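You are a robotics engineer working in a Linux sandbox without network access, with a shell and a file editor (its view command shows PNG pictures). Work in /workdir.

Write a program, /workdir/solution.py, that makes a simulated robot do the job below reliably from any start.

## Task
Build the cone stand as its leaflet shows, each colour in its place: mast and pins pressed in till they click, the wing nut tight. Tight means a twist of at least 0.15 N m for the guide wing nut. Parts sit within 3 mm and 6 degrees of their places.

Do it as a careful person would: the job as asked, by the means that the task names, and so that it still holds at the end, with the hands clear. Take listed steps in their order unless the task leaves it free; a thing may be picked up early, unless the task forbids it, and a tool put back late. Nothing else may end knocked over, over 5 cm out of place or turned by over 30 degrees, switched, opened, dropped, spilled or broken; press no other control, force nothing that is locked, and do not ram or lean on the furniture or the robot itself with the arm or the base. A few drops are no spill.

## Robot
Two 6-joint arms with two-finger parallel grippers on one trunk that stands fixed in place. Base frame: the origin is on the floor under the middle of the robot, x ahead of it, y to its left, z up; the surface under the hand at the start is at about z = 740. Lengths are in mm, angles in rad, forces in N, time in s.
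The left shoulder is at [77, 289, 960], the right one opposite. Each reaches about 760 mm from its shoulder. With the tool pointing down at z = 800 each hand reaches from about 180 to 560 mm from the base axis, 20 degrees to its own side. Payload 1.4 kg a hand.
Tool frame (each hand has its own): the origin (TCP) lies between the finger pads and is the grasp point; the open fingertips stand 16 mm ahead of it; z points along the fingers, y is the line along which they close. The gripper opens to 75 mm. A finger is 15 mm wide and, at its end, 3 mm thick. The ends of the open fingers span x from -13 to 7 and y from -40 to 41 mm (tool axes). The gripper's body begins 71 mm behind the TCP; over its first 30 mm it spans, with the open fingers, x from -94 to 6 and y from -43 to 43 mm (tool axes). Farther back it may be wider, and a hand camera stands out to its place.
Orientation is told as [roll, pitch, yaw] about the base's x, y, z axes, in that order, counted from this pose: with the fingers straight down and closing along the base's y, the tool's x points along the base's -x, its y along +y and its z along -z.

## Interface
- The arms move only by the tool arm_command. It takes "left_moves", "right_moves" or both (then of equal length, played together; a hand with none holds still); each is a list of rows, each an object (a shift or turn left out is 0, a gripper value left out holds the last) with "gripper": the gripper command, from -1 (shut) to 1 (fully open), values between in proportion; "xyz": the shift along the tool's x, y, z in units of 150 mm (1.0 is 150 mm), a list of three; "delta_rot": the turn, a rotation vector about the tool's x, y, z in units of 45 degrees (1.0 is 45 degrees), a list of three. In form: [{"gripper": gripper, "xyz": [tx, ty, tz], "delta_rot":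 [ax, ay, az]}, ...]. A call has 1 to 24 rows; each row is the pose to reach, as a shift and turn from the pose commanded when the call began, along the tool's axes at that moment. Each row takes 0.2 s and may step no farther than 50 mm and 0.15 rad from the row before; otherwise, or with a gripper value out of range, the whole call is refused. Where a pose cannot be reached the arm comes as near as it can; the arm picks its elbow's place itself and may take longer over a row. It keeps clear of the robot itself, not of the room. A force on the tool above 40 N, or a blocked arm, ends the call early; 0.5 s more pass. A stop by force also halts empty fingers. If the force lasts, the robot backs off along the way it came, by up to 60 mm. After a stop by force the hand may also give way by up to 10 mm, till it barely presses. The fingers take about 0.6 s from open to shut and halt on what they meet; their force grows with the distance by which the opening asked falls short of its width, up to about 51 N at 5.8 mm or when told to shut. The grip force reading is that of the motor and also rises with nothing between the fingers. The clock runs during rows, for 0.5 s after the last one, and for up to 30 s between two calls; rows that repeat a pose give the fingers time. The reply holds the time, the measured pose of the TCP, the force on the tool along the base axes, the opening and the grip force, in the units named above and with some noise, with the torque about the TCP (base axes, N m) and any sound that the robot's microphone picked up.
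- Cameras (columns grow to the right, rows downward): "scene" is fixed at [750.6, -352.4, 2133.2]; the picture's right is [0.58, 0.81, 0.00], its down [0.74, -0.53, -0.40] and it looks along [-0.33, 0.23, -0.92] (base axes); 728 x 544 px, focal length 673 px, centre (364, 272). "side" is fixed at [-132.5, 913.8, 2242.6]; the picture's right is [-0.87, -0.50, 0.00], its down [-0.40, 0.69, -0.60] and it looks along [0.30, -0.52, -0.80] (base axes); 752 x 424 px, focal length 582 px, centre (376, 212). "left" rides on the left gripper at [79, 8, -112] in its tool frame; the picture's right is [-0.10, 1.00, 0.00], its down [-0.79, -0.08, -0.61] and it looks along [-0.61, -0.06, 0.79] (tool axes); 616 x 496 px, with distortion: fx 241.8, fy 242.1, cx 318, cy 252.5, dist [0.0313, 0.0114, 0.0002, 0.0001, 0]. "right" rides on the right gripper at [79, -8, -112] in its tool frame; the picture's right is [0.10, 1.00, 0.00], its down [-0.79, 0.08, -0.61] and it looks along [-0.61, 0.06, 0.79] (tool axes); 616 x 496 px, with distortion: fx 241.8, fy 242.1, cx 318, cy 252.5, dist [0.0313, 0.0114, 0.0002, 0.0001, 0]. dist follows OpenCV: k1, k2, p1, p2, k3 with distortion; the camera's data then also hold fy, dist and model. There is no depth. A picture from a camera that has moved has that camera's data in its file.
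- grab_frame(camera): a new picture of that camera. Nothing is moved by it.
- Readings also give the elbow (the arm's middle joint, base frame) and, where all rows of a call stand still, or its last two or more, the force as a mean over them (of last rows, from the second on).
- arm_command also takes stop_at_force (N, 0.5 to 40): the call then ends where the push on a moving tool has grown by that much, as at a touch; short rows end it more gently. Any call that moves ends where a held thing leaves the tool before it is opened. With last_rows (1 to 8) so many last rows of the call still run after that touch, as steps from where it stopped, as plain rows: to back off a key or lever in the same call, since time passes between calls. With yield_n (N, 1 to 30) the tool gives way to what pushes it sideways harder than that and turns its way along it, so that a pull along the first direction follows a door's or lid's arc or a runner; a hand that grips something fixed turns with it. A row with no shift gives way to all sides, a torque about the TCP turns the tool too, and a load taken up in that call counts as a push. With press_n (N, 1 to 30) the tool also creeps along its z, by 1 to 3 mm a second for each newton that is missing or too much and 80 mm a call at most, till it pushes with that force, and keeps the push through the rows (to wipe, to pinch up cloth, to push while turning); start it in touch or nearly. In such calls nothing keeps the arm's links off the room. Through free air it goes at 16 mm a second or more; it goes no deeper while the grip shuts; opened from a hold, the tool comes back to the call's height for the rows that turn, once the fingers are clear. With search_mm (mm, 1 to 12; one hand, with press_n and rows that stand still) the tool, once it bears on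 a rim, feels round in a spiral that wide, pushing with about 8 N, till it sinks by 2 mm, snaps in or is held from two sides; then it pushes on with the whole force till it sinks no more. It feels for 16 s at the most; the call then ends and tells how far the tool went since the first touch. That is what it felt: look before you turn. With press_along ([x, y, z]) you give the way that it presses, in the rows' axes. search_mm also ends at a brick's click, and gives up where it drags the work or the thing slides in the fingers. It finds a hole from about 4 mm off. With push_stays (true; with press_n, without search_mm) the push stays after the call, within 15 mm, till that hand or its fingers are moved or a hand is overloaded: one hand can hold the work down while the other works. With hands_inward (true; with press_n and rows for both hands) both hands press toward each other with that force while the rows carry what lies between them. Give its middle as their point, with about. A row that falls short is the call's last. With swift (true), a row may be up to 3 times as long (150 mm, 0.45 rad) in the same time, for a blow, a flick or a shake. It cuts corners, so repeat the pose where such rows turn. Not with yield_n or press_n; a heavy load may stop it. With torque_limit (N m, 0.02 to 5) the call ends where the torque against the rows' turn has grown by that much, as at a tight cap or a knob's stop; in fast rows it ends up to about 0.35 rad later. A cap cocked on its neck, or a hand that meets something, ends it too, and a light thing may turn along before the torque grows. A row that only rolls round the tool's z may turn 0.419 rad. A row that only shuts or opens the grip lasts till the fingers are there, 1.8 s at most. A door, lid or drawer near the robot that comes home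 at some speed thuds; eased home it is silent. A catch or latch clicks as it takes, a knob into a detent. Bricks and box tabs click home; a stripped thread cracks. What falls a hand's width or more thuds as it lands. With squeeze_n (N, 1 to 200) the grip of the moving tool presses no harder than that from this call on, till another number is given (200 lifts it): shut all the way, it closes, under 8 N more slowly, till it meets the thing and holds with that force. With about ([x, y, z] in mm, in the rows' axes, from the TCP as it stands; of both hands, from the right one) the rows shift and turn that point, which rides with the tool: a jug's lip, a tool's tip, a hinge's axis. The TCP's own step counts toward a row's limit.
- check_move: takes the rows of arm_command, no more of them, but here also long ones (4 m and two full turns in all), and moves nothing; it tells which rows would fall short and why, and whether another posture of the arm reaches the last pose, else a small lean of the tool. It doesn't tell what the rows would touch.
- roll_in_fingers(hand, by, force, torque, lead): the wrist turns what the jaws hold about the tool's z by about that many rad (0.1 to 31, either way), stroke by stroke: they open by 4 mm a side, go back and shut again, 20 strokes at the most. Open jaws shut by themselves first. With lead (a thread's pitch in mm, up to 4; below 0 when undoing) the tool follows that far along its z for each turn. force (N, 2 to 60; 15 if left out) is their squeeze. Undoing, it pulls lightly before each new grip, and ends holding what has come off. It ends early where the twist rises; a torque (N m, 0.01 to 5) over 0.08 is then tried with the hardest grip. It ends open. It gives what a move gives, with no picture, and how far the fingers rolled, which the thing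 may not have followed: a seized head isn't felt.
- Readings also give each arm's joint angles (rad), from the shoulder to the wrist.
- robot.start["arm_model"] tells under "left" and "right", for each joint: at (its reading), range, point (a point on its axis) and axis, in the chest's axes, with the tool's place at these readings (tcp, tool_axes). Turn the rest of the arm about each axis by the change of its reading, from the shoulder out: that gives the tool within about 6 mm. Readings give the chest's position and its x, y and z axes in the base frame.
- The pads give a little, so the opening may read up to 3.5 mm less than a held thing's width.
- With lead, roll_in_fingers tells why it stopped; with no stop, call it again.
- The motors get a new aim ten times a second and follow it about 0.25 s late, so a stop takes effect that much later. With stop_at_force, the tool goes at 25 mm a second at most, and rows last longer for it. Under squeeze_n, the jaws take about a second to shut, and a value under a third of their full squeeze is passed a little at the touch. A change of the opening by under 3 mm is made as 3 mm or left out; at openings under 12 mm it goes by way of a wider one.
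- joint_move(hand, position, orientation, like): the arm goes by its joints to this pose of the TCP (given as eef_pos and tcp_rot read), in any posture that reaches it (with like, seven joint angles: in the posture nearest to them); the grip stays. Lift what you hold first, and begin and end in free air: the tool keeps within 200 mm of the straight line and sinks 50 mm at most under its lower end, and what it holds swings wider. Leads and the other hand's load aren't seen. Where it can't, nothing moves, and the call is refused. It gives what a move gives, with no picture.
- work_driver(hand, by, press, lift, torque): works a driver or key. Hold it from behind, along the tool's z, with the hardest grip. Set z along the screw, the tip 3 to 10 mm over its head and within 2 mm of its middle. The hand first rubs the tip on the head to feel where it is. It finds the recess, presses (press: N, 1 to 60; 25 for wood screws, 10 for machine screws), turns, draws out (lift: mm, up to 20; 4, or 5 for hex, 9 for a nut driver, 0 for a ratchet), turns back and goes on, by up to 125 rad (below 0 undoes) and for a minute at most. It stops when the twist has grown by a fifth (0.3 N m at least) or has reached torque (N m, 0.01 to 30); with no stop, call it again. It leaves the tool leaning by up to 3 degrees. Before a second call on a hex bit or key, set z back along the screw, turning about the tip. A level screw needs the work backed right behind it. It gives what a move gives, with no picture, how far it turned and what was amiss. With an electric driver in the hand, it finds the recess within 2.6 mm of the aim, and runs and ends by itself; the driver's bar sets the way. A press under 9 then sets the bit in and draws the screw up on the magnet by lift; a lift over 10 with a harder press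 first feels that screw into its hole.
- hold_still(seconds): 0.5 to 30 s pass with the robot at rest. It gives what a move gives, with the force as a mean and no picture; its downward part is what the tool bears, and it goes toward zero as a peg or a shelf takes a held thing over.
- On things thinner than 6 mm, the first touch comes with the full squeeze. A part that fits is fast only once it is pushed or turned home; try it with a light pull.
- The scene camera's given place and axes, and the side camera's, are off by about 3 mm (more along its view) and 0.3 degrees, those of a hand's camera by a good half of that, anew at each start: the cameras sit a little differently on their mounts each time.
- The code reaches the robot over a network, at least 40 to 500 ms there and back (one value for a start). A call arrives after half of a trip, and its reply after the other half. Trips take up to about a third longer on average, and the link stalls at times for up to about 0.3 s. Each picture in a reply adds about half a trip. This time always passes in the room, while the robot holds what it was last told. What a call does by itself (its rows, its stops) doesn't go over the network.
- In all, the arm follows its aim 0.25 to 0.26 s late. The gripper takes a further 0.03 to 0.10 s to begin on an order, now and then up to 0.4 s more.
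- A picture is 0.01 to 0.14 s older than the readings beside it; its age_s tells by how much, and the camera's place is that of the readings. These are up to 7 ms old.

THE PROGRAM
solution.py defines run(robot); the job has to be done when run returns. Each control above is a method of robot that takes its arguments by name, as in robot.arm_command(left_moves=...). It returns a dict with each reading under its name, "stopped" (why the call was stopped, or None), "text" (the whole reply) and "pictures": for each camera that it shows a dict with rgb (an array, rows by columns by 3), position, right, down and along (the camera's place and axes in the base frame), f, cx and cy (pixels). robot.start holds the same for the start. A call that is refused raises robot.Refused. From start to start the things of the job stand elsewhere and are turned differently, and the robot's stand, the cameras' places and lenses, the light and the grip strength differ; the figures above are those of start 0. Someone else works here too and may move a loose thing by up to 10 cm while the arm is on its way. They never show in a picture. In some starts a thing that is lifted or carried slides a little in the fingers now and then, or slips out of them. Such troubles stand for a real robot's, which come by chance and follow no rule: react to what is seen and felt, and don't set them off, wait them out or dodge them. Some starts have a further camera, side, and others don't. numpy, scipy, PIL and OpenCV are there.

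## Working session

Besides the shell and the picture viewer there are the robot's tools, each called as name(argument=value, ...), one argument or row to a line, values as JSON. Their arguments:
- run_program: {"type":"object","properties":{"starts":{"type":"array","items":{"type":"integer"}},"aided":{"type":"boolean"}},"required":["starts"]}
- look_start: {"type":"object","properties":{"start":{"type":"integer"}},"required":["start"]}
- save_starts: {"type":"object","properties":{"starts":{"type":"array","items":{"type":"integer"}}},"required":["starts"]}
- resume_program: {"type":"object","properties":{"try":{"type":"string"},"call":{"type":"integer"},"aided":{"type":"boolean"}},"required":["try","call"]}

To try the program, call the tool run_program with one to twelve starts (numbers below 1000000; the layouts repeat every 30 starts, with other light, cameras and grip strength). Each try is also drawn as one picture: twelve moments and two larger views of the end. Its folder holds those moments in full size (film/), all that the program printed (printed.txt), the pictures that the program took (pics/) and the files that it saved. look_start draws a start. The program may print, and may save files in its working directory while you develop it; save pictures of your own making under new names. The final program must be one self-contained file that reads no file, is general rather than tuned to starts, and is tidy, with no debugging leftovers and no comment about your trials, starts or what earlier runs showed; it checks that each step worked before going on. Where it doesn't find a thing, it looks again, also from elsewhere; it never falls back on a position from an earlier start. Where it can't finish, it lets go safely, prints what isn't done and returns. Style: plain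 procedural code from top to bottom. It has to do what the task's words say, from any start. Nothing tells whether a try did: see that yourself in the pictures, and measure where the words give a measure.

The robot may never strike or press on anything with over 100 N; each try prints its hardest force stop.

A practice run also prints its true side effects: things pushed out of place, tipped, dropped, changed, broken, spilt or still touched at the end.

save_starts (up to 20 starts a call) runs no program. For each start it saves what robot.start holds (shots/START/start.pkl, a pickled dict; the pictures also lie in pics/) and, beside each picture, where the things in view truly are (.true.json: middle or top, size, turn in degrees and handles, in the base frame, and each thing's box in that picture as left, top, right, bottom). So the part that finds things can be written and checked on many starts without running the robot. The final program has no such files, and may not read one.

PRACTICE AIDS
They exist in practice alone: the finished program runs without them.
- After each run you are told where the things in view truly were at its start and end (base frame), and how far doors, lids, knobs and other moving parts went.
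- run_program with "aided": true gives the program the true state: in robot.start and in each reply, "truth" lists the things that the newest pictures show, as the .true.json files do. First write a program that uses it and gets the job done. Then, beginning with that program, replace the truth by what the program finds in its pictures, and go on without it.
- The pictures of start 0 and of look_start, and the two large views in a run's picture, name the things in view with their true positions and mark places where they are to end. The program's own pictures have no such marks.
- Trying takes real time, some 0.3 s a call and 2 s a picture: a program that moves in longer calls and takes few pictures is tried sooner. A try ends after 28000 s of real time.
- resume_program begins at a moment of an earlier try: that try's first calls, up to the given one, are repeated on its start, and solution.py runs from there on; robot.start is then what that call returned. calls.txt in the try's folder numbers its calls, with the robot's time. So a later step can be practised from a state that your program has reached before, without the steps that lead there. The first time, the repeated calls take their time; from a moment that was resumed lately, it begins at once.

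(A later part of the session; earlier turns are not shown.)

```bash
cd /workdir && cat src/g_job.py src/i_run.py
```

```text
# ---------------------------------------------------------------- picking up

def set_grip(arm, opening, rows=1, **options):
    return command(arm, np.tile(arm.q + arm.lead, (rows, 1)), opening, **options)


def grasp_pose(hold):
    """The tool's pose for this hold, and whether the fingertips are on the floor in it."""
    how, T = hold.how, pose(hold.thing)
    tool = T @ hold.pick @ how.poses[hold.grip]
    lift = floor_lift(hold.thing, T, tool, how.openings[hold.grip])
    return shift(z=lift) @ tool, lift > 1


def find_load(arm, picture):
    """Follows a load that has slid far between the fingers, or has swung about the line between their tips."""
    thing, pivot = arm.load, shift(*arm.grip_point)
    x, z = np.mgrid[-24:25:2, -24:25:2].reshape(2, -1)
    angles = np.arange(-90, 91, 3) * DEG
    tried = np.vstack([shift(x, 0, z), pivot @ turn(Y, angles) @ inverse(pivot)]) @ thing.local
    handicaps = np.r_[np.minimum(np.hypot(x, z) / 50, 0.08), 0.14 + 0 * angles]
    skins = apply(tried, thing.model.skin)
    held = ((abs(skins[..., X] + 3) < 12) & (abs(skins[..., Z]) < 16) & (abs(skins[..., Y]) > 0.4 * arm.width - 2)).any(1)
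    mark_taken(picture, ())
    scores = match([picture], thing.model, pose(arm.tool) @ tried, 1.5) - handicaps - ~held
    log('  load %.2f' % scores.max(), show(tried[scores.argmax()] @ inverse(thing.local)))
    if handicaps[scores.argmax()] and scores.max() > 0.25:
        thing.local = tried[scores.argmax()]
        loosen(thing, doubt((2, 0, 2), (0, 3, 0)), inverse(thing.local) @ pivot)


def check_load(arm, picture=None):
    """Looks where the thing sits in the fingers, in which it may have slid, and at what lies round it."""
    thing, gripped = arm.load, inverse(arm.nominal)
    picture = picture or photograph(arm.hand)[0]
    loosen(thing, doubt((0.25, 0.1, 0.25), (0.1, 0.3, 0.2)), gripped)
    quality, amount = fit([picture], [thing], trial=True).get(thing, (1, 0))
    if quality < 0.6:
        kept = thing.local
        find_load(arm, picture)
        home_in(thing, [picture], doubt((3, 0.3, 3), (1, 5, 2)), gripped)
        if np.prod(fit([picture], [thing], trial=True).get(thing, (0, 0))) < quality * amount:
            thing.local = kept
    review([picture])
    log('in hand', show(thing.local @ gripped), sig(thing, arm.tool))


def close_on(hold):
    """Reaches for the thing, keeping an eye on it, and shuts the fingers on it."""
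    thing, arm, how = hold.thing, hold.arm, hold.how
    world.work = thing
    make_way(arm)
    arm.opening = opening = how.openings[hold.grip]
    planned, on_floor = grasp_pose(hold)
    travel(arm, joints_at(arm, planned @ shift(z=-REACH_IN)), opening)
    for back in (14, 2):
        picture, = photograph(arm.hand)
        seen = review([picture])
        log('moved', show(inverse(planned) @ grasp_pose(hold)[0]), sig(thing, arm.tool))
        if thing not in seen and not thing.built:
            lose(thing, 'is not where it was')
        if np.linalg.norm(pose_step(inverse(planned) @ grasp_pose(hold)[0]) / doubt(8, 10)) > 1:
            raise Trouble(f'the {thing.kind} has moved')
        glide(arm, grasp_pose(hold)[0] @ shift(z=-back))
    settle(arm, grasp_pose(hold)[0], np.zeros(3), np.array([1.8, 1.8, how.leeway]))
    if on_floor:
        glide(arm, shift(z=-2) @ grasp_pose(hold)[0], 3, touching=True)
    arm.width, arm.nominal = how.widths[hold.grip], inverse(how.poses[hold.grip])
    arm.grip_point = np.array([0, 0, how.aheads[hold.grip]])
    log('off', show(inverse(grasp_pose(hold)[0]) @ pose(arm.tool)))
    set_grip(arm, how.pinch, squeeze_n=how.squeeze)


def draw_back(arm, opening):
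    """Opens the fingers and draws them straight back or, if the arm cannot do that, more upward."""
    set_grip(arm, opening)
    ends = shift(*(REACH_IN * unit(np.linspace(-pose(arm.tool)[:3, Z], (0, 0, 1), 4))).T) @ pose(arm.tool)
    glide(arm, ends[np.argmax(np.minimum(reach_room(arm, ends), -0.01))], 7)


def grasp(hold):
    thing, arm, how = hold.thing, hold.arm, hold.how
    close_on(hold)
    if not -4 < arm.opening - (how.pinch or arm.width) < 2.5:
        draw_back(arm, how.openings[hold.grip])
        lose(thing, 'was missed by the fingers')
    arm.load, thing.model = thing, MODELS.get('held ' + thing.kind, thing.model)
    attach(thing, arm.tool, hold.pick)
    loosen(thing, doubt((0.4, 3, 0.4), (5, 0.5, 3)), inverse(arm.nominal))
    return arm


def pick_up(hold):
    """Lifts the thing clear, and farther if it has slid down in the fingers on the way."""
    thing, arm = hold.thing, grasp(hold)
    wanted = middle_of(thing)[Z] + lift_for(thing)
    glide(arm, shift(z=lift_for(thing)) @ pose(arm.tool), 5)
    thing.perch, thing.caught = None, False
    assume(thing, arm.tool, arm.nominal, doubt((50, 0.3, 50), (0.7, 90, 1)), inverse(arm.nominal))
    check_load(arm)
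    if middle_of(thing)[Z] < wanted - 8:
        glide(arm, shift(z=wanted - middle_of(thing)[Z]) @ pose(arm.tool), 5)
        check_load(arm)


def let_go(arm):
    """Eases off, opens the fingers and draws them back."""
    push(arm, 0)
    thing, arm.load = arm.load, None
    attach(thing, None)
    thing.model = MODELS[thing.kind]
    draw_back(arm, arm.width + LET_GO)
    return thing


def lay_down(arm, T):
    travel(arm, joints_at(arm, shift(z=20) @ T @ inverse(arm.load.local)))
    check_load(arm)
    for height in (6, -1):
        glide(arm, shift(z=height) @ T @ inverse(arm.load.local), 4, touching=height < 0)
    return let_go(arm)


def hold_for_laying(arm, T):
    return present_hold(arm, T, HANDLING[arm.load.kind].alike, [shift(z=25)], 0.5)


def put_away(arm):
    """Lays the load on the first free spot that the hand can bring it to."""
    for spot in free_spots(arm.load):
        for T, *_ in resting_poses(arm.load, spot):
            hold = hold_for_laying(arm, T)
            if hold:
                return lay_down(arm, T @ hold.turn)
    raise Trouble(f'there is no place to lay the {arm.load.kind} down')


def take(seat):
    """Gets a part into a hand that can bring it to the seat, by way of the table if need be.
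    Returns the arm, and notes in the seat by which turn it suits the grip."""
    for _ in range(4):
        if not any(arm.load for arm in world.arms.values()):
            hold = plan_pick(take_stock(seat.kind), seat)
            log('PLAN', seat.kind, hold.arm.hand, hold.grip, '%.1f' % hold.cost, show(grasp_pose(hold)[0]))
            pick_up(hold)
        arm = next(arm for arm in world.arms.values() if arm.load)
        onward = present_hold(arm, seat_pose(seat), seat.turns[arm.hand], seat.moves, 0)
        if onward:
            seat.turn = onward.turn
            return arm
        plans = (plan_stop(arm.load, lambda T, _: hold_for_laying(arm, T), seat, caution) for caution in (1, 0.5, 0))
        hold, T = next(filter(None, plans), (None, None))
        if not hold:
            break
        log('STOP', show(T))
        thing = lay_down(arm, T @ hold.turn)
        thing.last_seen = middle_of(thing)
        examine(thing, thing.last_seen, 30)
    raise Trouble(f'no good grip on the {seat.kind}')


# ---------------------------------------------------------------- putting in place

def tool_over(arm, seat, height, aside=(0, 0)):
    """The tool's pose that holds its load so high over the seat."""
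    return seat_pose(seat) @ shift(*aside, height) @ seat.turn @ inverse(arm.load.local)


def tip_of(thing):
    return np.array([[0, 0, thing.model.skin[:, Z].min()]])


def offset_from(seat, thing):
    """Where the thing's lower end is, counted from where it belongs."""
    return (apply(inverse(seat_pose(seat)) @ pose(thing), tip_of(thing)) - tip_of(thing))[0]


def aim(arm, seat, height, aside=(0, 0), slack=0.8):
    settle(arm, tool_over(arm, seat, height, aside), apply(arm.load.local, tip_of(arm.load))[0], np.array([slack, slack, 2.5]))


# A soft arm slides forward as it meets something, so the tries close round a seat begin behind it.
ASIDE = np.vstack([[0, 0, 0], 1.4 * round_about(6)[[3, 4, 2, 5, 1, 0]],
                   2.8 * round_about(10)[[5, 7, 3, 6, 4, 8, 2, 9, 1, 0]]])[:, :2] - (0.6, 0)


def hover(arm, seat):
    """Brings the load over its seat, and down to just above where it enters."""
    height = HANDLING[seat.kind].entry
    make_way(arm)
    travel(arm, joints_at(arm, tool_over(arm, seat, height + 16)))
    for above, slack in ((8, 3.0), (4, HANDLING[seat.kind].slack)):
        check_load(arm)
        log('rel', offset_from(seat, arm.load), sig(arm.load, seat.parent))
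        if np.linalg.norm(offset_from(seat, arm.load)[:2]) > 25:
            raise Trouble('the stand has moved')
        aim(arm, seat, height + above, ASIDE[0], slack)
    checkpoint('above ' + arm.load.kind)


def watch(arm):
    """Has the other hand's camera look at the load's lower end from the side."""
    point = apply(pose(arm.load), tip_of(arm.load))[0]
    own = unit(pose(world.cameras[arm.hand])[:3, 3] - point)
    picture = look_at(world.arms[OTHER[arm.hand]], point, 150, [own], steep=0.4)
    if picture:
        check_load(arm, picture)


def sink(arm, seat, aside, force, bottom=-1.0):
    """Slides the load down as far as a push of this force takes it. Returns its height over the seat."""
    height, drift = offset_from(seat, arm.load)[Z], aside
    entry = HANDLING[seat.kind].entry
    drop = max(height - entry, 1.5) + 2.5
    while height > bottom:
        drop = min(height - bottom + 3, drop)
        glide(arm, tool_over(arm, seat, height - drop, aside + np.clip((drift - aside) / 2, -1, 1)), 4, touching=True)
        free = height - offset_from(seat, arm.load)[Z] > 0.6 * drop
        if not free:
            push(arm, force, 1)
        if not free and force > 5:
            push(arm, 0)
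        before, (*drift, height) = height, offset_from(seat, arm.load)
        drop = 5 if height > entry - 4 else 15 if free and height > 25 else 10
        log('   sink', np.r_[drift, height])
        if before - height < 2:
            break
    return height


def lower(arm, seat, enough, force=3.0, bottom=-1.0):
    """Lowers the load to its seat. Where it catches, it is lifted a little and tried again close by."""
    droop = arm.droop
    height = sink(arm, seat, ASIDE[0], force, bottom)
    for count, aside in enumerate(ASIDE):
        set_droop(arm, droop)
        if height < enough:
            return make_way(arm)
        glide(arm, shift(z=5) @ pose(arm.tool), 4, touching=True)
        if count in (0, 7):
            loosen(seat.parent, doubt(0, (0.7, 0.7, 0)) * (seat.parent is not world.base))
            watch(arm)
            log('rel', offset_from(seat, arm.load), sig(arm.load, seat.parent))
        aim(arm, seat, offset_from(seat, arm.load)[Z], aside, 0.6)
        height = sink(arm, seat, aside, force, bottom)
    draw_out(arm, seat)
    raise Trouble(f'the {seat.kind} does not go into its place')


def draw_out(arm, seat):
    glide(arm, shift(z=HANDLING[seat.kind].entry + 12 - offset_from(seat, arm.load)[Z]) @ pose(arm.tool), 5)


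def find_caught(thing, seat, pictures):
    """Looks for a part that has caught somewhere over its seat, so that it can be taken off again."""
    heights = np.repeat(np.arange(2, HANDLING[seat.kind].entry + 8, 2.0), 150)
    steps = world.random.normal(size=(len(heights), 6)) * doubt((2, 2, 1), (10, 10, 0))
    tried = shift(z=heights) @ seat.local @ step_pose(steps)
    for picture in pictures:
        mark_taken(picture, ())
    put(thing, tried[match(pictures, thing.model, pose(seat.parent) @ tried, 2).argmax()], doubt(1, 3), seat.parent)
    score = home_in(thing, pictures, doubt(1.5, (5, 5, 1)))
    quality, amount = fit(pictures[-1:], [thing]).get(thing, (0, 0))
    log('CAUGHT?', '%.2f/%.0f' % (quality, amount), show(inverse(seat_pose(seat)) @ pose(thing)))
    attach(thing, None)
    thing.caught = score > 0.25 and quality > 0.53 and amount > 20
    return thing.caught


def confirm(arm, thing, seat, clicked=False):
    """Checks that the thing has come to rest in its seat: by its edges in one picture, or else by its colour in several.
    From then on it is a landmark."""
    sigmas = doubt((0.4, 0.4, 0.5), 1) if clicked else doubt((2, 2, 4), 0.7) if seat.kind in CONE_COLOURS else doubt((0.6, 0.6, 4), 1.5)
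    pictures, colours, clear_view = [], [], False
    for steep in (None, 0.8, 0.5):
        put(thing, seat.local, sigmas, seat.parent)
        picture = look_from_near(middle_of(thing), 170, steep=steep) if steep else photograph(arm.hand)[0]
        if not picture:
            continue
        mark_taken(picture, ())
        pictures.append(picture)
        colours.append(colour_match(picture, thing.model, pose(thing)[None])[0])
        home_in(thing, [picture], sigmas)
        quality, amount = fit([picture]).get(thing, (0, 0))
        log('CONFIRM', thing.kind, '%.2f/%.0f %.2f' % (quality, amount, colours[-1]), show(inverse(seat_pose(seat)) @ pose(thing)), sig(thing, seat.parent))
        if quality > 0.53 and amount > 20 and np.linalg.norm(offset_from(seat, thing)) < 5:
            break
        clear_view |= amount > 60
    else:
        if (clear_view or np.mean(colours) < -0.1) and not clicked:
            if find_caught(thing, seat, pictures):
                raise Trouble(f'the {seat.kind} has caught on its way down')
            lose(thing, 'has not come to rest in its place')
        put(thing, seat.local, sigmas, seat.parent)
    thing.built, thing.perch = True, None
    return thing


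def after_slip(seat):
    """Looks after a part that has left the fingers over its seat. Returns the part if it has slid into place."""
    (arm, thing), world.slip = world.slip, None
    if np.linalg.norm((thing.last_seen - seat_pose(seat)[:3, 3])[:2]) > 20:
        return None
    draw_back(arm, arm.width + LET_GO)
    if thing.kind in ('mast', 'pin', 'nut'):
        thing.perch = Record(parent=seat.parent, local=shift(z=5) @ seat.local @ seat.turn)
        return None
    return confirm(arm, thing, seat)


# ---------------------------------------------------------------- the steps

def press_home(arm, seat, clicks):
    """Presses ever harder till one more click is heard."""
    for force in (13, 17, 21, 25, 29, 33):
        if world.clicks > clicks or push(arm, force)['stopped']:
            break
        if world.clicks == clicks and offset_from(seat, arm.load)[Z] < -13:
            push(arm, 0)
            draw_out(arm, seat)
            check_load(arm)
            raise Trouble(f'the {seat.kind} has given way in the fingers')


def press_in(seat):
    """Mast and pins. One that does not click is left standing in its socket, and pressed again with a fresh grip."""
    arm = take(seat)
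    hover(arm, seat)
    clicks = world.clicks
    lower(arm, seat, 0.72 * HANDLING[seat.kind].entry, 8, 5)
    for count in range(3):
        press_home(arm, seat, clicks)
        thing = let_go(arm)
        if world.clicks > clicks:
            return confirm(arm, thing, seat, clicked=True)
        checkpoint('no click')
        thing.perch = Record(parent=seat.parent, local=shift(z=5) @ seat.local)
        put_on_perch(thing)
        if count < 2:
            arm = grasp(plan_pick([thing], seat))
            world.variety += 0.4
    raise Trouble(f'the {seat.kind} does not click')


def slip_on(seat):
    """Parts that only have to be slid down to their seat."""
    how = HANDLING[seat.kind]
    low = make_seat(seat.kind, seat.parent, shift(z=how.short) @ seat.local)
    arm = take(low)
    hover(arm, low)
    if how.short:
        glide(arm, tool_over(arm, low, 11), 8)
        check_load(arm)
        aim(arm, low, 8, ASIDE[0])
    elif how is SPOOL:
        lower(arm, low, how.enough, bottom=13)
        check_load(arm)
        aim(arm, low, 5)
    lower(arm, low, how.enough, bottom=1 if how is SPOOL else -1)
    thing = confirm(arm, let_go(arm), seat)
    if how is SPOOL and world.variety < 1 and np.linalg.norm((middle_of(thing) - middle_of(seat.parent))[:2]) > 2.4:
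        attach(thing, None)
        thing.built, thing.caught = False, True
        raise Trouble(f'the {seat.kind} cone stands off the middle')
    return thing


def slide_collar(seat):
    """The hand can only follow the collar down the mast if it leans well back. So it lets the collar turn in a light grip."""
    collar = next(thing for thing in world.things if thing.kind == 'collar')
    leaning = np.array([hold[0] for hold in grips([(0, 0, 9)], range(56, 80, 2), 10, 26, 0)])
    top = make_seat('collar', seat.parent, shift(z=COLLAR_SLIDE) @ seat.local)

    def way_down(arm, T, spin, stop):
        """The leaning grip with the most room from the top of the mast to so high over the seat, or None."""
        costs = holds_at(arm, collar, T @ shift(z=stop), spin[None], shift(z=np.linspace(20, COLLAR_SLIDE - stop, 5)),
                         leaning, np.full(len(leaning), 26 + LET_GO), 0.5).costs
        return leaning[costs.argmin()] if np.isfinite(costs.min()) else None

    for stop in (0, 15, 30, 60):
        top.turns = {hand: np.array([spin for spin in spins(4) if way_down(arm, seat_pose(seat), spin, stop) is not None])
                     for hand, arm in world.arms.items()}
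        if any(np.isfinite(holds.costs).any() for holds in seat_holds(collar, top, 0.5).values()):
            break
    arm = take(top)
    hover(arm, top)
    lower(arm, top, 8, 5)
    low = make_seat('collar', seat.parent, shift(z=stop) @ seat.local)
    low.turn = top.turn
    grip = way_down(arm, seat_pose(seat), low.turn, stop)
    if grip is None:
        draw_out(arm, top)
        raise Trouble('no room to lead the collar down')
    log('stop', stop, 'grip', show(grip), 'had', show(inverse(collar.local)))
    set_grip(arm, 0, squeeze_n=4)
    pivot = shift(*arm.grip_point)
    lean = pose_step(collar.local @ grip)[4]
    glide(arm, pose(arm.tool) @ pivot @ turn(Y, lean) @ inverse(pivot), 5, touching=True)
    collar.local, arm.nominal = pivot @ turn(Y, -lean) @ inverse(pivot) @ collar.local, inverse(grip)
    loosen(collar, doubt((1.5, 0, 1.5), (0, 3, 0)), grip)
    check_load(arm)
    log('rel', offset_from(low, collar))
    checkpoint('pivoted')
    lower(arm, low, 25)
    return confirm(arm, let_go(arm), seat)


COLLAR_SLIDE = 156.0


# ---------------------------------------------------------------- the job

def do(step, kind, parent, x, y, z):
    """Carries out a step and returns the part. After a mishap it begins anew, with more and more variety in the choice of grips."""
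    seat, world.shyness = make_seat(kind, parent, shift(x, y, z)), 0.0
    for attempt in range(8):
        world.variety = 0.4 * attempt
        try:
            return (world.slip and after_slip(seat)) or step(seat)
        except Trouble as trouble:
            print(f'{kind}: {trouble}')
            log('TROUBLE', trouble)
            checkpoint('trouble')
    raise Trouble(f'the {kind} is not in its place')


def build():
    base = world.base
    mast = do(press_in, 'mast', base, 75, 0, 11)
    do(slide_collar, 'collar', mast, 0, 0, 34)
    pins = [do(press_in, 'pin', base, 0, y, 20) for y in PIN_PLACES]
    for kinds, height in ((('dish',) * 3, 8), (('pad',) * 3, 11), (('holder',) * 3, 24), (CONE_COLOURS, 17)):
        for kind, pin in zip(kinds, pins):
            do(slip_on, kind, pin, 0, 0, height)
    do(slip_on, 'guide', mast, 0, 0, MAST_LENGTH)
    do(slip_on, 'washer', mast, 0, 0, MAST_LENGTH + 12)
    do(screw_on, 'nut', mast, 0, 0, MAST_LENGTH + 14)


def run(robot):
    set_up(robot)
    try:
        survey()
        build()
        print('The cone stand is built.')
    except Trouble as trouble:
        print(f'Not done: {trouble}, and the steps after it are left out.')
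    for arm in sorted(world.arms.values(), key=lambda arm: arm.load is None):
        try:
            if arm.load:
                put_away(arm)
            fold(arm)
        except Trouble as trouble:
            print(f'The {arm.hand} hand is not clear: {trouble}.')
```

```bash
cd /workdir && cat src/d_motion.py && sed -n 150,254p src/b_shapes.py
```

```text
# ---------------------------------------------------------------- room to move

def gaps_to(thing, centres, radii):
    """The gap between a thing and each ball."""
    shape = thing.model
    local = apply(inverse(pose(thing)), centres)
    gaps = np.linalg.norm(local - shape.middle, axis=-1) - shape.radius
    near = gaps - radii < 40
    gaps[near] = np.maximum.reduceat(local[near] @ shape.planes[:, :3].T - shape.planes[:, 3], shape.firsts, 1).min(1)
    return gaps - radii


def own_gaps(arm, joints):
    """The room that is left before the robot, going by its readings, keeps the hand off its trunk or upper arm."""
    frames, balls = links(arm.hand, readings_for(arm, joints), shift(*SHOULDER[arm.hand])), hand_balls(arm.hand, 75)
    hand = apply(frames[6], balls[:, :3])
    own = np.concatenate([apply(frames[0], COLUMN), apply(frames[1], LINK_BALLS[1][:, :3])], 1)
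    to_trunk = gaps_to(*known('trunk'), hand, balls[:, 3] + np.where(balls[:, X] > 20, 1, 12)).min(1)
    to_arm = (np.linalg.norm(hand[:, ::-2, None] - own[:, None], axis=3).min(2) - balls[::-2, 3]).min(1) - 52
    return np.minimum(to_trunk, to_arm) - world.shyness


def hand_gaps(arm, tools, opening, skip=(), other=True, berth=5.0):
    """The room round the hand and arm at each of these reachable tool poses. All but the fingers get a berth."""
    balls, joints = hand_balls(arm.hand, opening), joints_at(arm, tools)
    balls[2 * len(FINGER_BALLS):, 3] += berth
    centres, radii = arm_balls(true_links(arm, joints))
    centres, radii = np.concatenate([apply(tools, balls[:, :3]), centres], 1), np.r_[balls[:, 3], radii + berth]
    return np.minimum(own_gaps(arm, joints) - berth, ball_gaps(arm, centres, radii, skip, other))


def ball_gaps(arm, centres, radii, skip=(), other=True):
    gaps = np.full(len(centres), 40.0)
    low, high = centres.min((0, 1)) - 100, centres.max((0, 1)) + 100
    for thing in known():
        middle = apply(pose(thing), thing.model.middle[None])[0]
        if thing not in skip and np.linalg.norm(np.clip(middle, low, high) - middle) < thing.model.radius:
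            gaps = np.minimum(gaps, gaps_to(thing, centres, radii).min(1))
    if other:
        others, sizes = robot_balls(world.arms[OTHER[arm.hand]])
        for centre, size in zip(others, sizes):
            if (centre > low).all() and (centre < high).all():
                gaps = np.minimum(gaps, (np.linalg.norm(centres - centre, axis=2) - radii).min(1) - size - 8)
    return gaps


def path_gaps(arm, joints):
    """The room round the arm and what it holds at each of these true joint angles."""
    tools = true_links(arm, joints)[6] @ arm.tool.local
    load = arm.load
    gaps = hand_gaps(arm, tools, arm.opening, (load,))
    if load:
        gaps = np.minimum(gaps, ball_gaps(arm, apply(tools @ load.local, load.model.skin), 0.0, (load,)))
    return gaps


def reach_room(arm, tools):
    """The joints need room both as they read and as they stand. Where a stretched elbow makes the two differ much,
    the arm's errors no longer follow their model."""
    read = readings_for(arm, joints_at(arm, tools))
    real = solve_joints(arm.hand, inverse(shift(*SHOULDER[arm.hand])) @ tools @ inverse(arm.tool.local))
    return np.fmin(np.minimum(joint_room(read), joint_room(real) + 0.025), 0.3 - (read - real)[..., 2])


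def between(arm, a, b, step, turn_step):
    """Joint angles from a to b, so many that the tool and wrist step no farther than given."""
    tools = links(arm.hand, np.linspace(a, b, 13))[6]
    steps = pose_step(inverse(tools[:-1]) @ tools[1:])
    count = 12 * max(np.linalg.norm(steps[:, :3], axis=1).max() / step, np.linalg.norm(steps[:, 3:], axis=1).max() / turn_step)
    return np.linspace(a, b, int(max(count, abs(b - a).max() / turn_step)) + 2)[1:]


def route(arm, goal, margin=18.0):
    """Corners, as true joint angles, of a free way to the goal. Close to its ends less room will do."""
    start = true_joints(arm, arm.q)
    ends = np.array([start, goal])
    end_tools, end_gaps = links(arm.hand, ends)[6], path_gaps(arm, ends)

    def free(a, b):
        joints = between(arm, a, b, 14, 0.07)
        apart = inverse(end_tools)[:, None] @ links(arm.hand, joints)[6]
        distances = np.linalg.norm(apart[..., :3, 3], axis=-1) + 40 * np.linalg.norm(apart[..., :3, :3] - np.eye(3), axis=(2, 3))
        return (path_gaps(arm, joints) > np.minimum(margin, (end_gaps[:, None] - 2 + 0.15 * distances).min(0))).all()

    def exits(end, tool):
        count = 50
        rises = world.random.uniform((-150, -60, 0), (40, 60, 220), (count, 3)) * np.linspace(0.25, 1.2, count)[:, None]
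        rises[:4] = (0, 0, 40), (0, 0, 90), (-30, 0, 150), -80 * tool[:3, Z]
        pitches = world.random.uniform(0, 0.6, count) * (np.arange(count) >= 4)
        joints = np.vstack([np.r_[end[0], PARKED[1:]], solve_joints(arm.hand, shift(*rises.T) @ tool @ turn(Y, -pitches))])
        joints = joints[joint_room(joints) > 0.03]
        return joints[path_gaps(arm, joints) > margin / 2][:20]

    if free(start, goal):
        return [goal]
    nodes = np.vstack([ends, exits(start, end_tools[0]), exits(goal, end_tools[1])])
    lengths = np.linalg.norm(nodes[:, None] - nodes, axis=2) + 0.3
    lengths[0, 1] = lengths[1, 0] = np.inf
    cleared, failures = np.zeros(lengths.shape, bool), np.zeros(len(nodes))
    for _ in range(120):
        distances, previous = dijkstra(lengths + ~cleared * (failures[:, None] + failures), indices=1, return_predecessors=True)
        if np.isinf(distances[0]):
            break
        way = [0]
        while way[-1] != 1:
            way.append(previous[way[-1]])
        for i, j in zip(way, way[1:]):
            if not (cleared[i, j] or free(nodes[i], nodes[j])):
                lengths[i, j] = lengths[j, i] = np.inf
                failures[[i, j]] += 0.3
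                break
            cleared[i, j] = cleared[j, i] = True
        else:
            return list(nodes[way[1:]])
    return None


# ---------------------------------------------------------------- moving

FRICTION = np.array([[0.26, 0.1, 0.1, 0.3, 0.36, 0.28], [0, 0.065, 0.045, 0.15, 0, 0]]) * DEG  # idle, and per N m of load
STIFFNESS = np.array([80.0, 80, 80, 10, 10, 10])  # N m per rad
PARKED = np.array([-1.4, -0.5, 1.75, 1.0, np.pi / 2, 0.0])


def in_short_steps(arm, commands):
    """Steps that are too long for one row are halved."""
    chain = np.vstack([arm.q + arm.lead, commands])
    tools = links(arm.hand, chain)[6]
    steps = pose_step(inverse(tools[:-1]) @ tools[1:])
    long = (np.linalg.norm(steps[:, :3], axis=1) > 48) | (np.linalg.norm(steps[:, 3:], axis=1) > 0.145)
    if not long.any():
        return commands
    return in_short_steps(arm, np.insert(commands, np.flatnonzero(long), (chain[:-1] + chain[1:])[long] / 2, 0))


def rows_for(arm, commands, opening=None):
    """The rows of a call for these joint angles."""
    steps = pose_step(inverse(links(arm.hand, arm.q + arm.lead)[6]) @ links(arm.hand, commands)[6])
    rows = [{'xyz': (step[:3] / 150).tolist(), 'delta_rot': (step[3:] / (np.pi / 4)).tolist()} for step in steps]
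    if opening is not None:
        rows[0]['gripper'] = float(np.clip(opening / 37.5 - 1, -1, 1))
    return rows


def lose(thing, why):
    thing.last_seen, thing.misses = pose(thing)[:3, 3], 2
    thing.local, thing.parent, thing.model, thing.caught = None, None, MODELS[thing.kind], False
    for arm in world.arms.values():
        arm.load = None if arm.load is thing else arm.load
    raise Trouble(f'the {thing.kind} {why}')


def command(arm, commands, opening=None, **options):
    """One call. The lead is how far the command lies beyond the readings."""
    commands = in_short_steps(arm, commands)[:24]
    try:
        reply = note(world.robot.arm_command(**{arm.hand + '_moves': rows_for(arm, commands, opening)}, **options))
    except world.robot.Refused as refusal:
        raise Trouble(f'a move of the {arm.hand} arm was refused ({refusal})')
    world.clicks += 'snap' in reply['text'] or 'click' in reply['text']
    world.shyness = 4.0 if "robot's body" in reply['text'] else world.shyness
    short = re.search(r'out of reach.*?row (\d+)', reply['text'])
    last = min(int(short.group(1)), len(commands)) - 1 if short else -1
    arm.lead = np.zeros(6) if reply['stopped'] else np.clip(commands[last], JOINT_LOW, JOINT_HIGH) - arm.q
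    reply['stopped'] = reply['stopped'] or bool(short)
    arm.droop = arm.droop * (not reply['stopped'])
    if arm.load and arm.opening < 0.4 * arm.width:
        world.slip = arm, arm.load
        lose(arm.load, 'has left the fingers')
    return reply


def bearing(arm, q, force):
    """How far each soft joint must be commanded ahead for the gripped point to push straight down with that force."""
    lever = links(arm.hand, q)[6][:3, :3] @ arm.grip_point
    return jacobian(arm.hand, q).T @ np.r_[0, 0, -force, np.cross(lever, (0, 0, -force))] / 1000 / STIFFNESS


def set_droop(arm, droop):
    """Counts so much of the way from the readings to the command as droop, and the rest as lead."""
    arm.lead, arm.droop = arm.lead + arm.droop - droop, droop


def play(arm, joints, opening=None, touching=False, force=0.0, far=False, **options):
    """Leads the arm through true joint angles, a row each, making up for friction and play. Ends at a stop.
    In free air, most of what the arm then falls short by is put down to its droop, but only a little of it close to the work."""
    for part in np.array_split(joints, 1 + (len(joints) - 1) // 20):
        before, slack, commands = true_joints(arm, arm.q), arm.slack, []
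        frictions = FRICTION[0] + FRICTION[1] * abs(weight_torques(arm.hand, part))
        lead = arm.lead
        for wanted, reading, friction in zip(part, readings_for(arm, part), frictions):
            lead = np.clip(lead + 3 * (wanted - before), -friction, friction)
            slack = np.clip(slack + (wanted - before) / (0.1 * DEG), -1, 1)
            commands.append(reading + lead + arm.errors[2] * (slack - arm.slack) + bearing(arm, reading, force))
            before = wanted
        reply = command(arm, np.array(commands), opening, **options)
        if reply['stopped']:
            arm.lead *= touching
            break
        if far:
            arm.lead, arm.droop = 0.7 * lead + 0.3 * arm.lead, np.zeros(6)
        elif not touching:
            set_droop(arm, np.clip(arm.droop + 0.7 * (arm.lead - lead), -2 * friction, 2 * friction))
    return reply


def push(arm, force, drop=0.0):
    """Pushes straight down from where the tool is, or from so much lower."""
    goal = arm.q + np.linalg.solve(jacobian(arm.hand, arm.q), (0, 0, -drop, 0, 0, 0)) + bearing(arm, arm.q, force)
    count = min(len(between(arm, arm.q + arm.lead, goal, 12, 0.05)), 20)
    return command(arm, np.vstack([np.linspace(arm.q + arm.lead, goal, count + 1)[1:], goal, goal]))


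def travel(arm, goal, opening=None):
    """Goes through free air to true joint angles."""
    for _ in range(3):
        corners = None if np.isnan(goal).any() else route(arm, goal) or route(arm, goal, 12) or route(arm, goal, 7)
        if corners is None:
            raise Trouble(f'no free way for the {arm.hand} arm')
        legs = [between(arm, a, b, 36, 0.11) for a, b in zip([true_joints(arm, arm.q)] + corners, corners)]
        if not play(arm, np.vstack([np.vstack([leg, leg[-1]]) for leg in legs]), opening, far=True)['stopped']:
            return
    raise Trouble(f'the {arm.hand} arm is held up')


def glide(arm, T, step=10.0, **options):
    """Moves the tool straight to T, or as far that way as the arm reaches."""
    here = pose(arm.tool)
    way = pose_step(inverse(here) @ T)
    count = int(max(np.linalg.norm(way[:3]) / step, np.linalg.norm(way[3:]) / (0.006 * step))) + 1
    joints = joints_at(arm, blend(here, T, np.arange(1, count + 1) / count))
    joints = joints[np.cumprod(joint_room(readings_for(arm, joints)) > -0.04) > 0]
    if not len(joints):
        raise Trouble(f'the {arm.hand} arm cannot reach')
    return play(arm, np.vstack([joints, joints[-1]]), **options)


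def settle(arm, T, point, slack, tries=4):
    """Glides to T again and again till a point of the tool is within the slack, given along the base's axes."""
    for _ in range(tries):
        off = apply(pose(arm.tool), point[None])[0] - apply(T, point[None])[0]
        log('      off', off)
        if np.linalg.norm(off / slack) < 1:
            return True
        glide(arm, T, 5)
    return False


def fold(arm, swing=-0.35):
    """Folds the arm up, swung outward at least so far."""
    if arm.q[0] > swing + 0.1 or abs(arm.q - PARKED)[1:].max() > 0.2:
        travel(arm, np.r_[swing, PARKED[1:]])


def make_way(arm):
    fold(world.arms[OTHER[arm.hand]])


# ---------------------------------------------------------------- looking

def sight_lines_free(eyes, points, arm):
    """For each eye, the share of the points that neither a thing nor this arm hides."""
    starts, ends = np.repeat(eyes, len(points), 0), np.tile(points, (len(eyes), 1))
    hidden = np.any([hidden_by(thing, starts, ends, 0.5) for thing in known()], 0)
    rays = ends - starts
    for centre, radius in zip(*robot_balls(arm)):
        nearest = np.clip(np.sum(rays * (centre - starts), 1) / np.sum(rays * rays, 1), 0, 1)
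        hidden |= np.linalg.norm(starts + nearest[:, None] * rays - centre, axis=1) < radius
    return 1 - hidden.reshape(len(eyes), -1).mean(1)


def view_poses(arm, point, distances, pitches):
    """Tool poses from which the hand's camera has the point in the clear part of its picture."""
    yaws, pitches, distances, rises = (a.ravel() for a in np.meshgrid(np.arange(0, 360, 15) * DEG, np.array(pitches) * DEG,
                                                                    distances, (0.25, 0.6)))
    seen = apply(world.cameras[arm.hand].local, unit(np.c_[0 * rises, -rises, 1 + 0 * rises]) * distances[:, None])
    tools = tool_pose(point, yaws, pitches) @ shift(*-seen.T)
    return tools[reach_room(arm, tools) > 0.08]


def look_at(arm, point, distance=200.0, unlike=(), steep=1.0):
    """Takes a picture of the place from a free spot, if it can from another direction than the given ones."""
    tools = view_poses(arm, point, distance * np.array([1, 1.25, 1.6]), (-15, 0, 15, 30, 45, 60))
    if not len(tools):
        return None
    eyes = (tools @ world.cameras[arm.hand].local)[:, :3, 3]
    sights = unit(eyes - point)
    joints = joints_at(arm, tools)
    costs = (np.linalg.norm(eyes - point, axis=1) / distance + 1.5 * abs(steep - sights[:, Z]) + 0.15 * abs(joints - arm.q).max(1)
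             - 2 * sight_lines_free(eyes, point + 12 * round_about(4) + (0, 0, 25 * (steep == 1)), world.arms[OTHER[arm.hand]]))
    for direction in unlike:
        costs += 3 * np.maximum(abs(sights @ direction) - 0.5, 0) ** 2 + 6 * np.maximum(sights @ direction - 0.85, 0)
    order = np.argsort(costs)[:200]
    for i in order[path_gaps(arm, joints[order]) > 25][:4]:
        if route(arm, joints[i]):
            travel(arm, joints[i])
            picture, = photograph(arm.hand)
            aim_roughly(picture)
            picture.direction = sights[i]
            return picture
    return None


def felt_pad(squashed=1.0):
    """In the fingers the pad is oval."""
    ring = [cone(0, 27.7, 6, 27.7, 'red', bore=9.85), round_hole(9.85, 6), round_hole(9.85, 0, -1)]
    return model(*[moved(np.diag([1, squashed, 1, 1]), part) if squashed < 1 else part for part in ring], repeats=0)


def halo(half_x, half_y, z):
    """Spots round a metal part that are not of it, so that the edge of something larger is not taken for it."""
    ring = round_about(16) * (half_x, half_y, 0) + (0, 0, z)
    return piece(paint=[('not steel', np.vstack([np.c_[ring, 0 * ring + (0, 0, facing)] for facing in (1, -1)]))])


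def finger():
    edges = [line(np.array(a, float), np.array(b, float), (1, 0, 0), (0, 0, -1))
             for track in (FINGER_BACK, FINGER_EDGE, [FINGER_BACK[0], FINGER_EDGE[0]]) for a, b in zip(track, track[1:])]
    return model(piece(edges), bulk(box((0, 1), (2, 3), (0, 1), 'black')))


def table():
    """Counted from its near left corner."""
    corner, up = np.zeros(3), (0, 0, 1)
    spots = [(u, -9, 0, *up) for u in np.arange(20, 800, 40)] + [(9, -u, 0, *up) for u in np.arange(20, 800, 40)]
    return model(piece([line(corner, np.array(end), up, up) for end in ((830.0, 0, 0), (0, -830.0, 0))], paint=[('table', np.array(spots))]),
                 bulk(box((0, 830), (-1300, 0), (-30, 0), 'table')))


MODELS = {
    'table': table(),
    'leaflet': model(prism([(0, 0), (3, -2), (161, 256), (158, 258)], -205, 205, 'paper'),
                     bulk(prism([(0, 0), (190, 0), (150, 240)], -205, 205, 'paper'))),
    'board': model(box((-150, 150), (-105, 105), (0, 8), 'wood'), box((120, 150), (-100, 100), (8, 22), 'wood', hidden=(0,)),
                   *[bulk(moved(shift(-30, y), cone(8, 8, 23, 8, 'wood'))) for y in (-72, 0, 72)],
                   bulk(moved(shift(-110), cone(8, 4, 22, 3, 'wood'))), deck=(150, 105, 8)),
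    'rack': model(*[box((-57, 57), (y - 5, y + 5), (0, 12), 'wood') for y in (-75, 0, 75)],
                  *[box((37, 49), y, (0, 12), 'wood') for y in ((-70, -5), (5, 70))], deck=(57, 80, 12)),
    'base': model(box((-40, 40), (-145, 145), (0, 20), 'base'), box((40, 100), (-40, 40), (0, 10), 'base', hidden=(3,)),
                  box((63, 87), (-12, 12), (10, 45), 'base'), moved(shift(75), square_hole(5.2, 45)),
                  *[moved(shift(0, y), round_hole(3.1, 20)) for y in PIN_PLACES], deck=(40, 145, 20)),
    'mast': model(*mast_parts(((0, MAST_LENGTH), ())), rests=(LYING,), repeats=4),
    'mast ends': model(*mast_parts(((0, 18), (2,)), ((MAST_LENGTH - 8, MAST_LENGTH), (0,)))),
    'collar': model(box((-13, 13), (-13, 13), (0, 14), 'black'), square_hole(5.5, 14), square_hole(5.5, 0, -1),
                    rests=(UPRIGHT, LYING), layings=[[UPRIGHT], [LYING]], repeats=4),
    'pin': model(cone(0, 9, 8, 9, 'steel', bore=3), cone(8, 2.9, PIN_TOP - 1, 2.9, 'steel', rims=(1,)),
                 bulk(cone(-12, 2.9, 0, 2.9, 'steel')), rests=(turn(X, 94 * DEG),), repeats=0),
    'dish': model(round_hole(43, 9), cone(4, 8.7, 16, 8.7, 'cream', bore=3.2, rims=(1,)), round_hole(3.2, 16),
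                  piece(paint=cone(0, 36, 4, 36, 'cream', bore=9).paint), bulk(cone(0, 36, 4, 39, 'cream')),
                  *[bulk(moved(turn(Z, a), box((37, 42), (-17, 17), (4, 9), 'cream'))) for a in np.arange(8) * np.pi / 4],
                  rests=(UPRIGHT, turn(X, 170 * DEG)), repeats=0),
    'pad': felt_pad(), 'held pad': felt_pad(0.945),
    'holder': model(cone(0, 22.5, 45.5, 17.5, 'green', bore=3.4, rims=(-1,)), cone(45.5, 17.5, 50, 14.1, 'green', bore=3.4, rims=(1,)),
                    round_hole(3.4, 50), round_hole(3.4, 0, -1),
                    rests=(UPRIGHT, turn(X, 97 * DEG), UPSIDE_DOWN), repeats=0),
    'gold': spool('gold'), 'blue': spool('blue'), 'white': spool('white'),
    'guide': model(box((-82, -68), (-108, 108), (0, 8), 'cream'), box((-68, -10), (-6, 6), (0, 8), 'cream', hidden=(1, 3)),
                   box((-10, 10), (-10, 10), (0, 12), 'cream'), square_hole(3.65, 12), square_hole(3.65, 0, -1),
                   *[moved(shift(-75, y), round_hole(4.7, 8)) for y in PIN_PLACES]),
    'washer': model(cone(0, 9, 2, 9, 'brass', bore=3, rims=(1,)), round_hole(3, 2), repeats=0),
    'nut': model(cone(0, 7.1, 8.2, 7.1, 'chrome', bore=3.1), round_hole(3.1, 0, -1), round_hole(3.1, 8.2),
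                 *[moved(turn(Z, a), prism(WING, -2.25, 2.25, 'chrome', hidden=(5,))) for a in (0, np.pi)],
                 halo(23, 15, 0), moved(shift(z=10) @ LYING, halo(24, 17, 0)), repeats=2,
                 layings=[[UPRIGHT], [LYING, TIPPED]],
                 rests=(LYING, UPRIGHT, TIPPED, UPSIDE_DOWN, *LYING @ turn(Z, np.array([-16, -8, 8, 16]) * DEG))),
    'finger': finger(),
    'trunk': model(bulk(box((-80, 160), (-427, 427), (795, 856), 'black')), bulk(box((-90, -5), (-42, 42), (850, 1900), 'black'))),
    'neighbours': model(bulk(box((20, 900), (12, 400), (0, 295), 'paper'))),
}


# ---------------------------------------------------------------- the arms as balls (x, y, z, radius)

def row_of_balls(a, b, radius, count):
    return np.c_[np.linspace(a, b, count), np.full(count, radius)]


def finger_balls():
    rows = []
    for z, radius in ((14.3, 1.7), (10, 2), (5, 2.4), (-1, 2.8), (-8, 3.3), (-16, 4.3), (-26, 6), (-38, 8), (-52, 10)):
        far = np.interp(z, (-48, -40, -28, 16), (-90, -60, -45, -3)) + radius
        y = np.interp(z, (-48, -11, 16), (22.5, 7.4, 3.4)) - radius
        rows.append(row_of_balls((6 - radius, y, z), (far, y, z), radius, int(np.ceil((6 - far) / (2.4 * radius)))))
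    return np.vstack(rows)


FINGER_BALLS = finger_balls()
HAND_BALLS = np.vstack([row_of_balls((-82, y, -75), (-6, y, -75), 14, 5) for y in (-30, -10, 10, 30)]
                       + [row_of_balls((-44, 0, -105), (-44, 0, -185), 34, 4), [(-84, 0, -98, 22)],
                          row_of_balls((-5, -4, -122), (62, -7, -122), 8, 7), row_of_balls((82, -18, -122), (82, 2, -122), 17, 3)])
COLUMN = np.array([(-9.0, 0, -90), (-9, 0, -45), (20, 0, 0)])
LINK_BALLS = {1: row_of_balls((0, 0, 60), (0, 0, 264), 44, 5),
              2: np.vstack([[(-30, 0, 10, 52)], row_of_balls((-60, 0, 50), (-60, 0, 200), 44, 4), [(-60, 0, 245, 52)]]),
              3: np.array([(-35, 0, 35, 42), (-55, 0, 74, 38), (-82, 0, 74, 38)], float)}


def hand_balls(hand, opening):
    """The fingers, then the rest of the hand, in the tool's frame."""
    one = FINGER_BALLS + (0, opening / 2, 0, 0)
    return np.vstack([one, one * (1, -1, 1, 1), HAND_BALLS * (1, -SIDE[hand], 1, 1)])


def arm_balls(frames):
    """Centres and radii of the balls that stand for the links."""
    return (np.concatenate([apply(frames[link], balls[:, :3]) for link, balls in LINK_BALLS.items()], -2),
            np.concatenate([balls[:, 3] for balls in LINK_BALLS.values()]))
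```

```bash
cd /workdir && grep -n "^def " src/c_vision.py && awk '/^def on_table/,0' src/c_vision.py && awk '/^def model/,/^def [a-z_]*\(.*\):$/' src/b_shapes.py | head -5 && sed -n 95,149p src/b_shapes.py
```

```text
10:def doubt(along, about):
15:def reserve(sigmas):
22:def add_frame(local, sigmas, parent=None, **fields):
28:def add_thing(kind, local=None, sigmas=np.zeros(6), parent=None):
35:def known(*kinds):
39:def put(thing, local, sigmas, parent=None):
46:def loosen(thing, sigmas, about=np.eye(4)):
52:def error_terms(arm, q):
57:def true_joints(arm, q):
61:def readings_for(arm, joints):
67:def true_links(arm, joints):
71:def joints_at(arm, T):
76:def pose(frame):
84:def sway(frame):
99:def correct(change):
107:def tie(thing, rows):
113:def attach(thing, parent, alike=np.eye(4)):
120:def assume(thing, other, local, sigmas, about=np.eye(4)):
130:def put_seen(thing, T, sigmas, camera):
141:def note_joints(arm, q):
154:def note(reply):
169:def given_pose(data):
176:def set_up(robot):
218:def project(picture, points):
226:def read_at(image, pixels):
231:def in_sight(picture, points, pixels):
236:def hidden_by(thing, eyes, points, shrink):
251:def robot_balls(arm):
258:def robot_depth(picture):
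272:def tints(rgb):
277:def balance(picture):
298:def develop(name, data):
313:def photograph(*names):
317:def oddness(picture):
328:def likeness(picture, colour, blur=0):
346:def grain(picture, blur=0):
358:def outline(shape, eye, stride=1):
377:def in_lots(function, poses):
382:def colour_match(picture, shape, poses, blur=0, most=60):
401:def edge_match(picture, shape, poses, blur=0):
416:def mark_taken(picture, things):
434:def blur_for(picture, place, spread):
440:def match(pictures, shape, poses, spread=0.0):
448:def climb(score, spread, rounds=6, count=120):
460:def root(cov):
465:def nudge(rows, step):
470:def aim_roughly(picture):
490:def home_in(thing, pictures, sigmas, about=np.eye(4)):
510:def edge_peaks(picture, pixels, normals, reach):
527:def trace(sight):
541:def sights_of(picture, things):
568:def sight_floor(sight):
583:def fit(pictures, things=None, trial=False):
638:def floor_under(points, without=None):
649:def laid_down(thing, poses):
656:def on_table(points, beyond=0.0):
661:def search(thing, pictures, centre, radius, rests=None, yaws=None, seeds=6):
703:def mismatch(shape, A, B):
708:def settle_guess(thing, pictures, T, rest, height, pitch):
def on_table(points, beyond=0.0):
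    local = apply(inverse(pose(known('table')[0])), points)
    return (abs(local[..., X] - 415) < 407 + beyond) & (abs(local[..., Y] + 437) < 429 + beyond)


def search(thing, pictures, centre, radius, rests=None, yaws=None, seeds=6):
    """Looks for the thing lying about. Returns guesses (score, pose, doubts), the best one first."""
    shape = thing.model
    centred = shift(*-shape.middle)
    pitch = float(np.clip(shape.radius / 9, 3, 12)) if thing.kind not in ('mast', 'guide', 'rack', 'pin') else 5.0
    x, y = np.meshgrid(*[np.arange(-r, r + 1, pitch) for r in np.broadcast_to(radius, 2)])
    places = np.c_[x.ravel(), y.ravel(), 0 * x.ravel()] + (*centre[:2], 0)
    fixture = shape.deck or thing.kind in ROUGH
    places = places if fixture else places[on_table(places, 15 * (pictures[-1].name != 'scene'))]
    places[:, Z] = TABLE if fixture else floor_under(places, thing)
    for picture in pictures:
        mark_taken(picture, [other for other in known() if other is not thing and other.kind not in ('table', 'neighbours')
                             and not (other.kind == 'rack' and thing.kind in ('mast', 'guide'))])
    found = []
    for rest in (shape.rests if rests is None else rests) if len(places) else ():
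        period = 2 * np.pi / (1 if abs(rest[Z, Z]) < 0.999 else shape.repeats or 1e9)
        turns = np.arange(0, period, np.clip(1.3 * pitch / shape.radius, 3 * DEG, 20 * DEG)) if yaws is None else yaws
        lying = shift(z=-apply(rest @ centred, shape.skin)[:, Z].min() - 30 * (thing.kind == 'table')) @ rest @ centred
        height = (lying @ np.r_[shape.middle, 1])[Z]
        fits = 0
        for picture in pictures:
            points = apply(inverse(picture.pose), places + (0, 0, height))
            pixels = project(picture, points)
            size = int(np.clip(0.3 * shape.radius * picture.lens.f[0] / np.abs(points[:, Z]).mean(), 2, 12))
            hints = cv2.dilate(likeness(picture, next(iter(shape.paint)), 1) * ~picture.taken, np.ones((size, size)))
            fits = fits + read_at(hints, pixels) * in_sight(picture, points, pixels)
        likely = places if fixture else places[fits > 0.4 * fits.max()]
        likely = likely[world.random.permutation(len(likely))[:6000]]
        for yaw in turns if len(likely) else ():
            poses = shift(*likely.T) @ turn(Z, yaw) @ lying
            scores = in_lots(lambda lot: sum(colour_match(picture, shape, lot, blur_for(picture, likely[0], pitch / 2), 24)
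                                             for picture in pictures), poses)
            poses = poses[np.argsort(-scores)[:30 + 8000 // len(turns)]]
            scores = match(pictures, shape, poses, pitch / 2)
            found += [(scores[i], poses[i].copy(), rest, height) for i in np.argsort(-scores)[:3 + 40 // len(turns)]]
    chosen = []
    for _, T, rest, height in sorted(found, key=lambda entry: -entry[0]):
        if len(chosen) < seeds and all(mismatch(shape, T, other) > 0.35 * min(shape.radius, 60) for other, _, _ in chosen):
            chosen.append((T, rest, height))
    return sorted((settle_guess(thing, pictures, *guess, pitch) for guess in chosen), key=lambda entry: -entry[0])


def mismatch(shape, A, B):
    """How far apart two poses of a shape are."""
    return np.linalg.norm(apply(A, shape.skin[::5]) - apply(B, shape.skin[::5]), axis=1).mean()


def settle_guess(thing, pictures, T, rest, height, pitch):
    """Refines a guess. A thing may lean where it lies at the edge of a deck."""
    shape = thing.model
    middle = shift(*apply(T, shape.middle[None])[0])
    around = floor_under(apply(T, shape.skin[None] + 4 * round_about(4)[:, None]), thing)
    leans = np.ptp(around) > 0 and not shape.deck and thing.kind not in ('mast', *ROUGH)
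    spread = doubt((0.7 * pitch, 0.7 * pitch, 0), (10 * leans, 10 * leans, np.clip(50 * pitch / shape.radius, 2, 12)))

    def poses(steps):
        return laid_down(thing, middle @ step_pose(steps) @ inverse(middle) @ T)

    def score(steps, scale):
        tried = poses(steps)
        centres = apply(tried, shape.middle[None])[:, 0]
        propped = np.maximum(centres[:, Z] - height - floor_under(centres, thing), 0) * leans
        unusual = 0.1 * (rest is not shape.rests[0] and thing.kind != 'nut')
        return match(pictures, shape, tried, 0.7 * pitch * scale) - unusual - 0.005 * propped - 0.08 * np.hypot(steps[:, 3], steps[:, 4])

    step, best = climb(score, np.diag(spread), rounds=12 if leans else 6)
    tilted = np.hypot(step[3], step[4]) > 5 * DEG
    step[3:5] *= tilted
    T = poses(step[None])[0]
    lean = 6 if tilted else 3 if leans or thing.kind == 'nut' else 0.15
    sigmas = doubt((2, 2, 0.1 + lean / 4), (lean, lean, np.clip(150 / shape.radius, 1, 6)))
    return best, T, np.concatenate([np.sqrt(T[:3, :3].T ** 2 @ half ** 2) for half in (sigmas[:3], sigmas[3:])])
def model(*parts, rests=(UPRIGHT,), layings=None, repeats=1, deck=None):

UPRIGHT, UPSIDE_DOWN, LYING, TIPPED = np.eye(4), turn(X, np.pi), turn(X, np.pi / 2), turn(X, 115 * DEG)


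def model(*parts, rests=(UPRIGHT,), layings=None, repeats=1, deck=None):
    """Rests are the ways it can lie, layings those in which it is put down, each with those into which it may tip.
    It looks the same so many times in a turn (0: always). Things may lie on its deck."""
    solids = [solid for part in parts for solid in part.solids]
    corners = np.vstack([c for _, c in solids])
    paint = {}
    for colour, spots in (entry for part in parts for entry in part.paint):
        buried = np.any([(spots[:, :3] @ p[:, :3].T - p[:, 3] + spots[:, 3:] @ p[:, :3].T * 0.3).max(1) < 0 for p, _ in solids], 0)
        paint[colour] = np.vstack([paint.get(colour, np.zeros((0, 6))), spots[~buried]])
    edges = np.vstack([np.zeros((0, 12))] + [e for part in parts for e in part.edges])
    cones = np.array([c for part in parts for c in part.cones]).reshape(-1, 4)
    skin = [corners, edges[::3, :3]]
    skin += [(r0 + u * (r1 - r0)) * round_about(8) + (0, 0, z0 + u * (z1 - z0))
             for z0, r0, z1, r1 in cones for u in np.arange(8, z1 - z0, 8) / (z1 - z0)]
    skin = np.vstack(skin)
    skin = skin[np.sort(np.unique(np.round(skin / 5), axis=0, return_index=True)[1])]
    middle = (corners.min(0) + corners.max(0)) / 2
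    return Record(edges=edges, cones=cones, paint=paint, solids=solids, skin=skin, middle=middle,
                  planes=np.vstack([p for p, _ in solids]), firsts=np.cumsum([0] + [len(p) for p, _ in solids[:-1]]),
                  radius=np.linalg.norm(corners - middle, axis=1).max(), rests=rests, repeats=repeats, deck=deck,
                  layings=layings or [rests[:1]])


PIN_PLACES = (95.0, 0.0, -95.0)
CONE_COLOURS = ('gold', 'blue', 'white')
SOCKET = (75.0, 0.0, 45.0)
MAST_LENGTH = 215.0
TENON_TOP = MAST_LENGTH + 11.7
STUD_TOP = TENON_TOP + 9.5
PIN_TOP = 86.0
WING = [(5.5, 1.8), (17.4, 8.2), (17.3, 17.0), (14.0, 18.4), (10.0, 16.5), (5.5, 4.0)]
FINGER_BACK = [(6, 3.3, 15.5), (6, 7.3, -11), (6, 21.0, -45)]
FINGER_EDGE = [(-3, 0.3, 15.5), (-22, 1.0, -4), (-45, 2.0, -28)]


def spool(colour):
    return model(cone(10, 31.3, 107, 21.6, colour, bore=16), cone(107, 15, 115, 14.7, 'cream', bore=13, rims=(1,)),
                 round_hole(12.3, 115), bulk(cone(0, 27, 10, 27, 'cream')), rests=(UPRIGHT, turn(X, 95.7 * DEG)), repeats=0)


def bands(colour, heights):
    """Spots of paint round the mast, which tell where it ends."""
    return piece(paint=[(colour, np.vstack([np.c_[5 * round_about(4) + (0, 0, z), round_about(4)] for z in heights]))])


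def mast_parts(*shafts):
    """Each shaft is a stretch of the wooden part, with its hidden sides."""
    return (*[box((-4.95, 4.95), (-4.95, 4.95), z, 'cream', hidden) for z, hidden in shafts],
            box((-3.4, 3.4), (-3.4, 3.4), (MAST_LENGTH, TENON_TOP), 'steel', hidden=(0,)),
            cone(TENON_TOP, 2.4, STUD_TOP, 2.4, 'steel', rims=(1,)), bands('cream', (2, 5, MAST_LENGTH - 5, MAST_LENGTH - 2)),
            bands('not cream', (-5, -2, MAST_LENGTH + 2, MAST_LENGTH + 5)))
```

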